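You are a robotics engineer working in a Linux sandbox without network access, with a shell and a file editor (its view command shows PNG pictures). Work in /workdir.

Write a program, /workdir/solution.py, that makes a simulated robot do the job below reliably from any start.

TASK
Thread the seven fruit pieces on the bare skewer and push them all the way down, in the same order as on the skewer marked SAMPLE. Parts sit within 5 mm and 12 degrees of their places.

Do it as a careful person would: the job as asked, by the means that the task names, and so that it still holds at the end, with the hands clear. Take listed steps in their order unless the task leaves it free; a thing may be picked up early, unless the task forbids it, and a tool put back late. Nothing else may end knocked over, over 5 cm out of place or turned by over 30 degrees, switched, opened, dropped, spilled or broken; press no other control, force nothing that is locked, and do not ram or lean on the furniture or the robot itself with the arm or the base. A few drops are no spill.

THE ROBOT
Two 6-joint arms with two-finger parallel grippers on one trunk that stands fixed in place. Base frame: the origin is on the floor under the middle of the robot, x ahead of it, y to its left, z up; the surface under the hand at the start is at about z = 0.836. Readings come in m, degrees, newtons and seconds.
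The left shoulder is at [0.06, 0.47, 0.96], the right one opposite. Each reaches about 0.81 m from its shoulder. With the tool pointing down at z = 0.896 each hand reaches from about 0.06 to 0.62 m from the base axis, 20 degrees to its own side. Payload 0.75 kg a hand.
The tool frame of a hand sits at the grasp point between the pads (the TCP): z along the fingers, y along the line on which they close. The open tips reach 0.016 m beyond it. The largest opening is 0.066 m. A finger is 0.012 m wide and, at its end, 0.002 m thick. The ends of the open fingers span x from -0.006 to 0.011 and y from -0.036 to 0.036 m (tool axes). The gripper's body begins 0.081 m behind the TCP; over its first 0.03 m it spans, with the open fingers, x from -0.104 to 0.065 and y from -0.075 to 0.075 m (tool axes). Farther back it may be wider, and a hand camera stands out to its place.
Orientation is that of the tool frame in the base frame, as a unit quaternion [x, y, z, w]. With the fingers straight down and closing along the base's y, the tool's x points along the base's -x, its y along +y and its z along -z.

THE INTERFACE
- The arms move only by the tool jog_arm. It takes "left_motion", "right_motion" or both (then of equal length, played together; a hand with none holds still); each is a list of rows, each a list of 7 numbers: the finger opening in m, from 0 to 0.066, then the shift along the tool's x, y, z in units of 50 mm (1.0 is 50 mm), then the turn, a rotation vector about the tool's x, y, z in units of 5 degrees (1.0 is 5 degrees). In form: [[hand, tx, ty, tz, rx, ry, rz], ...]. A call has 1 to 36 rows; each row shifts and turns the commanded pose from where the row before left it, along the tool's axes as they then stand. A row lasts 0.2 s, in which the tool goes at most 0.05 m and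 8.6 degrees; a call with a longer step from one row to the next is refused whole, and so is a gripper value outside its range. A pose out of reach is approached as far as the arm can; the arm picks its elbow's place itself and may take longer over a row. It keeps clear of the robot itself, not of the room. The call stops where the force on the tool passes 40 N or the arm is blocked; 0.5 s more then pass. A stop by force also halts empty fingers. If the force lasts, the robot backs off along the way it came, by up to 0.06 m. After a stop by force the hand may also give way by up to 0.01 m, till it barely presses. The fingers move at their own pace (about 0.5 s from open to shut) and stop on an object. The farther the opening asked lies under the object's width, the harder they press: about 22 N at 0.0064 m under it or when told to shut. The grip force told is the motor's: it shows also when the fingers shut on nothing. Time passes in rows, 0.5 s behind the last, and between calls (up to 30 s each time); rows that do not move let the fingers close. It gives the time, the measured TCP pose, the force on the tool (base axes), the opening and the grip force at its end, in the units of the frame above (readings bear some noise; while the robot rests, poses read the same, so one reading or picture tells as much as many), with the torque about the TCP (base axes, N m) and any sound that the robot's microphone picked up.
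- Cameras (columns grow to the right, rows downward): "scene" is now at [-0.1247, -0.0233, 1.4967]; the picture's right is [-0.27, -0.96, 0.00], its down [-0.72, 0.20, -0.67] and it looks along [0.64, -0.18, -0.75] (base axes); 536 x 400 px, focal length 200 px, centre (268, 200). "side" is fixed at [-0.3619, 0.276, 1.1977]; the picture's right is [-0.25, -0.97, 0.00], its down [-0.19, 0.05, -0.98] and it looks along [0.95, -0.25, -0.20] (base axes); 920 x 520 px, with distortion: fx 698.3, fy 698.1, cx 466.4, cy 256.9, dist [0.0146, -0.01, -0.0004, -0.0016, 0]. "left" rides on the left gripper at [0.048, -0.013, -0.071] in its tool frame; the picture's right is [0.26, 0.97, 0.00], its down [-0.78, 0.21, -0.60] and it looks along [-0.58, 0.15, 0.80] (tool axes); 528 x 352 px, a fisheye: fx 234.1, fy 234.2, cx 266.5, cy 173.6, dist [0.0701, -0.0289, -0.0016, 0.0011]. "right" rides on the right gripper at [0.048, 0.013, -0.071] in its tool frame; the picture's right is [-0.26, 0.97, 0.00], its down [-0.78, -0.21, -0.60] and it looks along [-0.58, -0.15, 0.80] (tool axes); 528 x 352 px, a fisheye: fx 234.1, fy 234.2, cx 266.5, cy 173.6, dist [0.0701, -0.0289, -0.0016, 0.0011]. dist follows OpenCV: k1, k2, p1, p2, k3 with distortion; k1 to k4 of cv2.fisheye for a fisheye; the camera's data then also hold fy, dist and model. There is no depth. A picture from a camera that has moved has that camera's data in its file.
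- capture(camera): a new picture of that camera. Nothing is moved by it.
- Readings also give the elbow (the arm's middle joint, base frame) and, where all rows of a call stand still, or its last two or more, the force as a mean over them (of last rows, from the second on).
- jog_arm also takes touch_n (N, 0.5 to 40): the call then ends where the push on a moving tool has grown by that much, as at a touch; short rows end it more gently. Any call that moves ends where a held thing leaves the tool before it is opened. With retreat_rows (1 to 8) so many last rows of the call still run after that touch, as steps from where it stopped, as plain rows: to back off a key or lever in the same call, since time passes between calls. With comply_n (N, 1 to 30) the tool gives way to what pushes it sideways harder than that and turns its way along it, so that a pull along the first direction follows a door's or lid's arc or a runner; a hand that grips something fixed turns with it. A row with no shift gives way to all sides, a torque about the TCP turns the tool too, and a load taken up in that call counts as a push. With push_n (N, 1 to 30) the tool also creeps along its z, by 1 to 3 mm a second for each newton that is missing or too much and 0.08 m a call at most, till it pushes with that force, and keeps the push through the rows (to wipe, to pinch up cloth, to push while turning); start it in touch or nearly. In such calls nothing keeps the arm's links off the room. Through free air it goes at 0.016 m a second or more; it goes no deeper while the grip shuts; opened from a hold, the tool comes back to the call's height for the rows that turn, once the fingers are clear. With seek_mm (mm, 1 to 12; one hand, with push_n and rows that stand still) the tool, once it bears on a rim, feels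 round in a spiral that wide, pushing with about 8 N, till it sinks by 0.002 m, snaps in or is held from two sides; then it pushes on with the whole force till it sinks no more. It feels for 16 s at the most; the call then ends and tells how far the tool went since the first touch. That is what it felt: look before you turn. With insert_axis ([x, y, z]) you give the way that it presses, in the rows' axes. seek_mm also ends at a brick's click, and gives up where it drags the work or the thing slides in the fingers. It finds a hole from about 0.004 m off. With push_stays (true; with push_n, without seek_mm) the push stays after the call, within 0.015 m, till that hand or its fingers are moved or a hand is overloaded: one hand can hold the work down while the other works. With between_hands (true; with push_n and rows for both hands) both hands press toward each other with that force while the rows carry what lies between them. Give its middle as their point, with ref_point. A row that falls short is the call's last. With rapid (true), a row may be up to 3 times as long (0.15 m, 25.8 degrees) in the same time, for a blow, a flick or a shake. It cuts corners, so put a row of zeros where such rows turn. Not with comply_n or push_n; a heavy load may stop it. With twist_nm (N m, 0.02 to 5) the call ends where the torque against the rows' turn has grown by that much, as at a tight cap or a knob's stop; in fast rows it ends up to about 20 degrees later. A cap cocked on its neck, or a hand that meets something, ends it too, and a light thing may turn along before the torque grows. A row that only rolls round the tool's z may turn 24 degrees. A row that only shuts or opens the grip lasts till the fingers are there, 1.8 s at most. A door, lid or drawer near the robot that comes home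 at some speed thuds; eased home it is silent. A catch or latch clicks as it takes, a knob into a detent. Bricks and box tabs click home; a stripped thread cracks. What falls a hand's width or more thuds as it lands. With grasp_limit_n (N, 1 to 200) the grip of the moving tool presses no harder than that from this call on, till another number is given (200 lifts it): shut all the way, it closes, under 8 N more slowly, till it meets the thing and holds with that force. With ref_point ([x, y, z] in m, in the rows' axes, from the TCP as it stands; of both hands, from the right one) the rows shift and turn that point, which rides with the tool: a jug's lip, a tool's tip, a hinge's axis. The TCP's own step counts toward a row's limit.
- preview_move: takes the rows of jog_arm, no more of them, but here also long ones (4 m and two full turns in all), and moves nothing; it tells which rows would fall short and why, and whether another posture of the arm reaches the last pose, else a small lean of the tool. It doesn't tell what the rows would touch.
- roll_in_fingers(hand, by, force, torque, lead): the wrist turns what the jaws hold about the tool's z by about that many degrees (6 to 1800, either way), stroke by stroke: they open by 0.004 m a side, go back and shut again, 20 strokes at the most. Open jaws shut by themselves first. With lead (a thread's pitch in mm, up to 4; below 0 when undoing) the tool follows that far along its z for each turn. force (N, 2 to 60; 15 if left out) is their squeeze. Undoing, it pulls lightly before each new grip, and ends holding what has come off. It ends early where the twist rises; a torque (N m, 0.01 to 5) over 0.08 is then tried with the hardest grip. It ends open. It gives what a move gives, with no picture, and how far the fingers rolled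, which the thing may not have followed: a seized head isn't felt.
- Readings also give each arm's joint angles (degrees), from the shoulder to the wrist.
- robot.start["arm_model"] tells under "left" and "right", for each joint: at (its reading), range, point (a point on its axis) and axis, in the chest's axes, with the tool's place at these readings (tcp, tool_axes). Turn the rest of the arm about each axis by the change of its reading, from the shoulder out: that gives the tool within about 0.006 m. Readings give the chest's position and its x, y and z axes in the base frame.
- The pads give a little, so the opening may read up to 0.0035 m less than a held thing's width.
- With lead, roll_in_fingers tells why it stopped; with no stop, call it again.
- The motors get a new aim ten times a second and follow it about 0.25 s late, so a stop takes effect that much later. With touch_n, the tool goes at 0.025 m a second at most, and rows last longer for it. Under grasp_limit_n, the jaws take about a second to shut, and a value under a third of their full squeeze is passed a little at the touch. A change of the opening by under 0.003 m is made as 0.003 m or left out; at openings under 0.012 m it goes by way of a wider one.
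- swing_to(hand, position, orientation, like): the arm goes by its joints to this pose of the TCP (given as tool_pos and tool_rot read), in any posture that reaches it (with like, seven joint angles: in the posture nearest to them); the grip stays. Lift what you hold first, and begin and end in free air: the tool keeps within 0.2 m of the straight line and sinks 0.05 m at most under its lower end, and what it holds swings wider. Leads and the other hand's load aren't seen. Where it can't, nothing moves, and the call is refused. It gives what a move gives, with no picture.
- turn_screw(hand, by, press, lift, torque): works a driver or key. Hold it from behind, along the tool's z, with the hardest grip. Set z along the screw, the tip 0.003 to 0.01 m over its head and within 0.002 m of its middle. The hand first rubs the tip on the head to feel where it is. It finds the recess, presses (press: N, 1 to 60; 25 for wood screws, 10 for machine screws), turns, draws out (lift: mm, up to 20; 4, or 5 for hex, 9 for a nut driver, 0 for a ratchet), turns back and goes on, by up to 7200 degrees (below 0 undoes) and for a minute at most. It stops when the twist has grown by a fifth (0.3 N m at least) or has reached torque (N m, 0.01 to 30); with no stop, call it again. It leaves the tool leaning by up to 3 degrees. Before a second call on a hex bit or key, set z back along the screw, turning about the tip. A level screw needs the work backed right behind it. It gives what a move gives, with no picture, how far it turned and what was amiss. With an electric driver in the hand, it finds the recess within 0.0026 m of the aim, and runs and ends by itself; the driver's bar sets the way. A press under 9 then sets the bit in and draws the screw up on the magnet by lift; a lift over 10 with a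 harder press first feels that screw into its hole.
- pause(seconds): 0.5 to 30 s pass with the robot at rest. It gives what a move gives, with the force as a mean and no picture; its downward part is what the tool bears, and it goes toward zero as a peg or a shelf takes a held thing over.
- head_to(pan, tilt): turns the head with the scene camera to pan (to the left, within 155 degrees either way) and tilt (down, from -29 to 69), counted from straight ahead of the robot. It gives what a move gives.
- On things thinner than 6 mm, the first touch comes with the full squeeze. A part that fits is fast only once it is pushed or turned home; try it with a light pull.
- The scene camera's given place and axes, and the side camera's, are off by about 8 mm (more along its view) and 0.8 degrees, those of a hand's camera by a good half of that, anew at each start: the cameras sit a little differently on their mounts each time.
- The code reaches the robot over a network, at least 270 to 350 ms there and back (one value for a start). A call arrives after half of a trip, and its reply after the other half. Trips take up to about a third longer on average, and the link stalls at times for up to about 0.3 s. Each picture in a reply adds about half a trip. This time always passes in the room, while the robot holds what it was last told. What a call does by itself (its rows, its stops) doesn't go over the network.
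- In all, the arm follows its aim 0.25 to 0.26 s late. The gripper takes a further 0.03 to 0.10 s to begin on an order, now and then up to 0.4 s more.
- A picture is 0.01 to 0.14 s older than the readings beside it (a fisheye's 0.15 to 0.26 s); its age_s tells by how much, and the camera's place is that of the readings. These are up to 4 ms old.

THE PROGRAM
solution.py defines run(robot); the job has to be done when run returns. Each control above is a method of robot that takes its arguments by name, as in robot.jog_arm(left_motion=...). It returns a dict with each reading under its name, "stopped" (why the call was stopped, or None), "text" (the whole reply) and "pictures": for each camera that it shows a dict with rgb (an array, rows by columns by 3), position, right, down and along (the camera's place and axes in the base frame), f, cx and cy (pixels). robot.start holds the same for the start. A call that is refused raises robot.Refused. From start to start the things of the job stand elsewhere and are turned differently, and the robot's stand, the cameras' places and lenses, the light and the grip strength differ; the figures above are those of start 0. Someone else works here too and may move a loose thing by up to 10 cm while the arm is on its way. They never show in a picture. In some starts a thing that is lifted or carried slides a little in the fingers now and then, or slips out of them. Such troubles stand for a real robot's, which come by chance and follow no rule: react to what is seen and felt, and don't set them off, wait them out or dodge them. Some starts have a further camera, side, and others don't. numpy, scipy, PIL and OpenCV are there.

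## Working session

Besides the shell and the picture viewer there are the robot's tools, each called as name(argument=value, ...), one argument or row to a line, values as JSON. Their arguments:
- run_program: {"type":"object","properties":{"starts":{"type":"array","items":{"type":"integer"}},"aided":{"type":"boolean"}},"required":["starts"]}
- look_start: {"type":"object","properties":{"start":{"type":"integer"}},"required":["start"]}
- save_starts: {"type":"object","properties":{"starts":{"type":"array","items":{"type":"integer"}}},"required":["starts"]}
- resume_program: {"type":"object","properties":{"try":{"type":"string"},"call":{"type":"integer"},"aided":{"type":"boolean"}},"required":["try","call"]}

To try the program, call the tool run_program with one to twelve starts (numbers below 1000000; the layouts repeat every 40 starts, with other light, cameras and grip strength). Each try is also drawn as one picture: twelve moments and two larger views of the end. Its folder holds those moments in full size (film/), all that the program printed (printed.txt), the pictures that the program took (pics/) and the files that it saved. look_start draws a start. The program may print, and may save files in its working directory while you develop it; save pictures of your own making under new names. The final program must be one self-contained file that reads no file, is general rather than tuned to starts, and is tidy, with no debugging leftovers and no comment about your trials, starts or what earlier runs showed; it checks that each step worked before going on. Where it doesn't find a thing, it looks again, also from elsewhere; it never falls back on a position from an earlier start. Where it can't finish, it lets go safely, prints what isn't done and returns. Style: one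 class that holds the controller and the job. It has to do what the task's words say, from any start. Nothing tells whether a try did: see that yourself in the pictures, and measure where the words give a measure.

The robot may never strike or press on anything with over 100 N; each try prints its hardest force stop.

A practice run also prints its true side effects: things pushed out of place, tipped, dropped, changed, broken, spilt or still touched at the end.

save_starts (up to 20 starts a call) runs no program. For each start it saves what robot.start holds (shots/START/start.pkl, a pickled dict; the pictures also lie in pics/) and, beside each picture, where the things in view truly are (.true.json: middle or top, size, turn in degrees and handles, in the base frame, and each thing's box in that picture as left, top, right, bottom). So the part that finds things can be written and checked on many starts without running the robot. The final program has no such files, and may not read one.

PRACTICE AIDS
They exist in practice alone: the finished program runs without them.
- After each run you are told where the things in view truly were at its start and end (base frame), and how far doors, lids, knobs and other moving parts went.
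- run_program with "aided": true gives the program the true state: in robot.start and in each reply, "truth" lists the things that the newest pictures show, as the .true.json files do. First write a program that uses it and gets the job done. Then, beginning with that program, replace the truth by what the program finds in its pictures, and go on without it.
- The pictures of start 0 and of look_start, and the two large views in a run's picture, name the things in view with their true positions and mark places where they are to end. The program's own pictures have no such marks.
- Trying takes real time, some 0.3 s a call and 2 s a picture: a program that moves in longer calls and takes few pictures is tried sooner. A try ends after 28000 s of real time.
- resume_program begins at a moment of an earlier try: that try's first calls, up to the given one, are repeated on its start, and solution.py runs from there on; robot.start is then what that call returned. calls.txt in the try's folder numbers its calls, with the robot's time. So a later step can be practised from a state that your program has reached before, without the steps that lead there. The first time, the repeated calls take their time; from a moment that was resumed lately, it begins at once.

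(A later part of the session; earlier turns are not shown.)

```bash
cd /workdir && md5sum solution.py dev/final.py && for d in runs/035_* runs/036_* runs/037_* runs/038_*; do echo "== $d: $(sed 's/; the commanded.*//' $d/printed.txt | sort | uniq -c | sed 's/^ *//' | tr '\n' '|')"; done; ls runs/038_start2032 runs/038_start2032/film
```

```text
cbdc71c1c26b5080611b24c12e11f935  solution.py
cbdc71c1c26b5080611b24c12e11f935  dev/final.py
== runs/035_start2000: 1 All seven pieces are on the skewer and pushed down.|1 Setback: no pineapple where one was seen.|
== runs/035_start2001: 1 All seven pieces are on the skewer and pushed down.|
== runs/035_start2002: 1 All seven pieces are on the skewer and pushed down.|1 Setback: stopped in row 1 (left hand): the held thing left the tool|
== runs/035_start2003: 1 All seven pieces are on the skewer and pushed down.|
== runs/035_start2004: 1 All seven pieces are on the skewer and pushed down.|1 Setback: no clear way for the right arm.|1 Setback: no honeydew where one was seen.|
== runs/035_start2005: 1 All seven pieces are on the skewer and pushed down.|1 Setback: no watermelon where one was seen.|
== runs/035_start2006: 1 All seven pieces are on the skewer and pushed down.|
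== runs/035_start2007: 1 All seven pieces are on the skewer and pushed down.|1 Setback: no honeydew where one was seen.|
== runs/035_start2008: 1 All seven pieces are on the skewer and pushed down.|1 Setback: the hole could not be brought over the tip.|
== runs/035_start2009: 1 All seven pieces are on the skewer and pushed down.|
== runs/035_start2010: 1 All seven pieces are on the skewer and pushed down.|1 Setback: stopped in row 10 (right hand): the held thing left the tool|1 Setback: the pineapple is not on the skewer.|1 Setback: the skewer was moved.|
== runs/035_start2011: 1 All seven pieces are on the skewer and pushed down.|1 Setback: stopped in row 6 (left hand): the held thing left the tool|
== runs/036_start2012: 1 All seven pieces are on the skewer and pushed down.|
== runs/036_start2013: 1 All seven pieces are on the skewer and pushed down.|
== runs/036_start2014: 1 All seven pieces are on the skewer and pushed down.|1 Setback: no pineapple where one was seen.|
== runs/036_start2015: 1 All seven pieces are on the skewer and pushed down.|
== runs/036_start2016: 1 All seven pieces are on the skewer and pushed down.|1 Setback: no clear way for the right arm.|1 Setback: no honeydew where one was seen.|1 Setback: stopped in row 11 (right hand): the held thing left the tool|
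== runs/036_start2017: 1 All seven pieces are on the skewer and pushed down.|
== runs/036_start2018: 1 All seven pieces are on the skewer and pushed down.|1 Setback: the fingers did not get round the watermelon.|
== runs/036_start2019: 1 All seven pieces are on the skewer and pushed down.|
== runs/036_start2020: 1 All seven pieces are on the skewer and pushed down.|
== runs/036_start2021: 1 All seven pieces are on the skewer and pushed down.|1 Setback: stopped in row 10 (right hand): the held thing left the tool|2 Setback: the banana is not seen in the fingers.|1 Setback: the hole could not be brought over the tip.|
== runs/036_start2022: 1 All seven pieces are on the skewer and pushed down.|1 Setback: no clear way for the right arm.|4 Setback: no way to grasp the watermelon.|1 Setback: the watermelon is not on the skewer.|2 Setback: the watermelon is not seen in the fingers.|
== runs/036_start2023: 1 All seven pieces are on the skewer and pushed down.|
== runs/037_start2024: 1 All seven pieces are on the skewer and pushed down.|
== runs/037_start2025: 1 All seven pieces are on the skewer and pushed down.|
== runs/037_start2026: 1 All seven pieces are on the skewer and pushed down.|
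== runs/037_start2027: 1 All seven pieces are on the skewer and pushed down.|
== runs/037_start2028: 1 All seven pieces are on the skewer and pushed down.|
== runs/037_start2029: 1 All seven pieces are on the skewer and pushed down.|15 Setback: no banana where one was seen.|2 Setback: no clear way for the right arm.|1 Setback: no honeydew where one was seen.|1 Setback: the tip missed the hole.|
== runs/037_start2030: 1 All seven pieces are on the skewer and pushed down.|
== runs/037_start2031: 1 All seven pieces are on the skewer and pushed down.|1 Setback: the banana is not seen in the fingers.|
== runs/038_start2032: 1 All seven pieces are on the skewer and pushed down.|1 Setback: stopped in row 6 (left hand): the held thing left the tool|
== runs/038_start2033: 1 All seven pieces are on the skewer and pushed down.|
== runs/038_start2034: 1 All seven pieces are on the skewer and pushed down.|
== runs/038_start2035: 1 All seven pieces are on the skewer and pushed down.|1 Setback: stopped in row 2 (right hand): the held thing left the tool|
== runs/038_start2036: 1 All seven pieces are on the skewer and pushed down.|1 Setback: no watermelon where one was seen.|
== runs/038_start2037: 1 All seven pieces are on the skewer and pushed down.|2 Setback: no banana where one was seen.|
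== runs/038_start2038: 1 All seven pieces are on the skewer and pushed down.|1 Setback: no watermelon where one was seen.|
== runs/038_start2039: 1 All seven pieces are on the skewer and pushed down.|
runs/038_start2032:
calls.txt
film
film.png
pics
printed.txt
solution.py

runs/038_start2032/film:
00_0s.png
01_38s.png
02_80s.png
03_132s.png
04_191s.png
05_266s.png
06_377s.png
07_528s.png
08_736s.png
09_865s.png
10_1012s.png
11_1176s.png
```

View /workdir/runs/038_start2032/film.png

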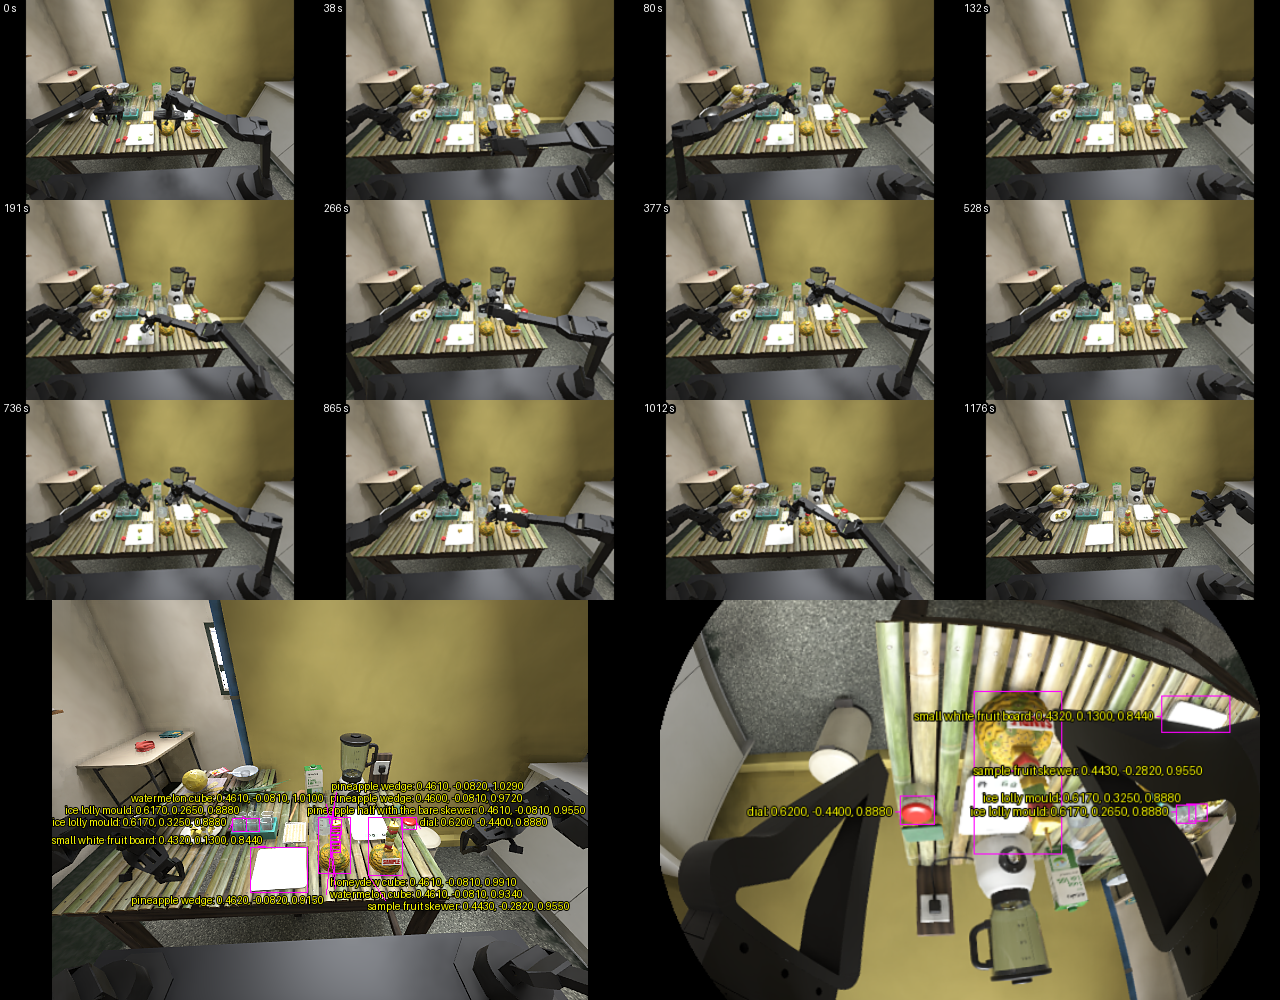

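View /workdir/runs/038_start2035/film.png

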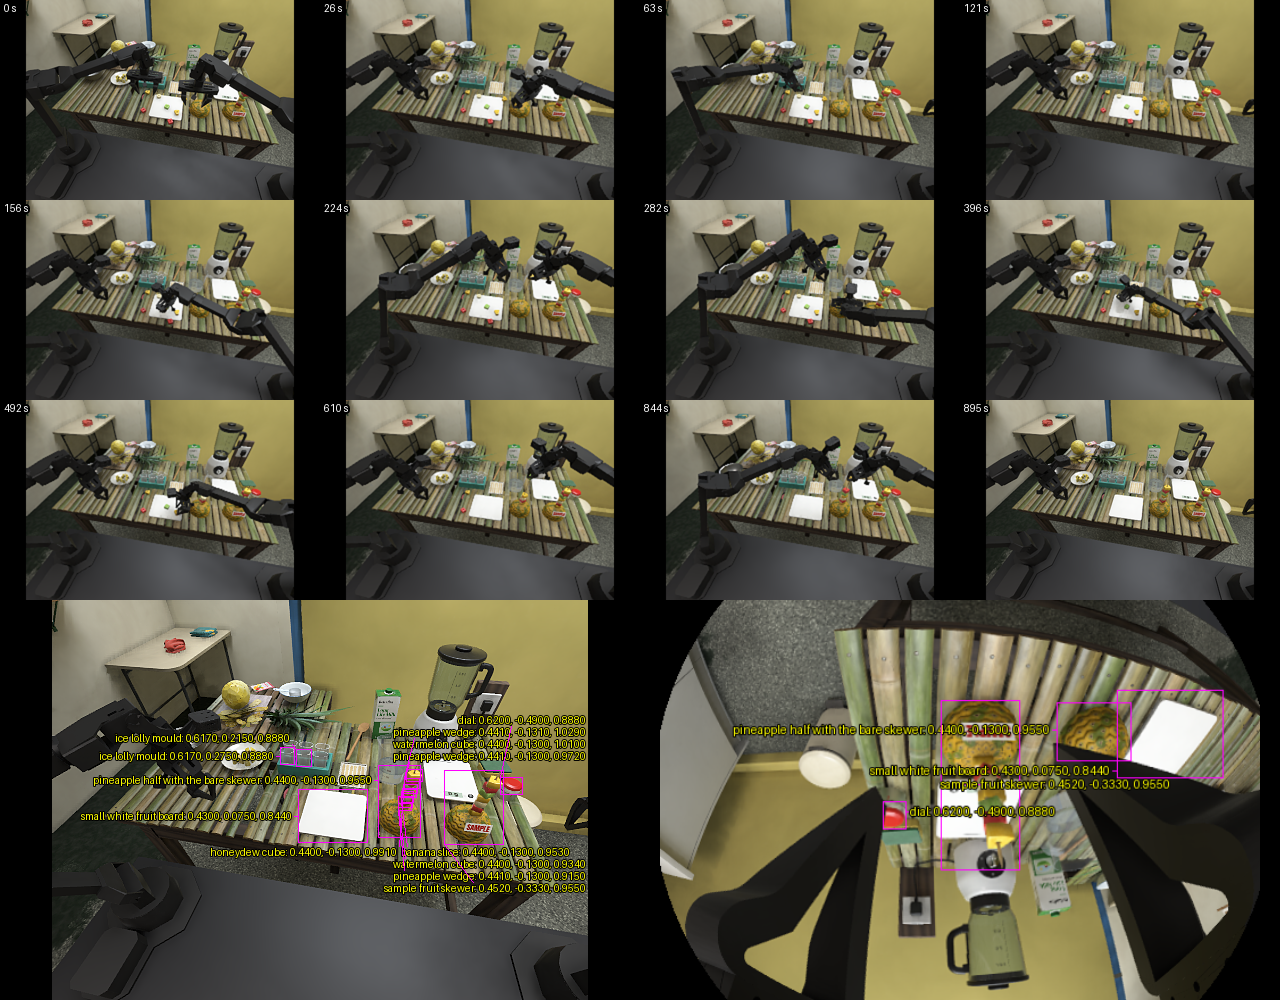

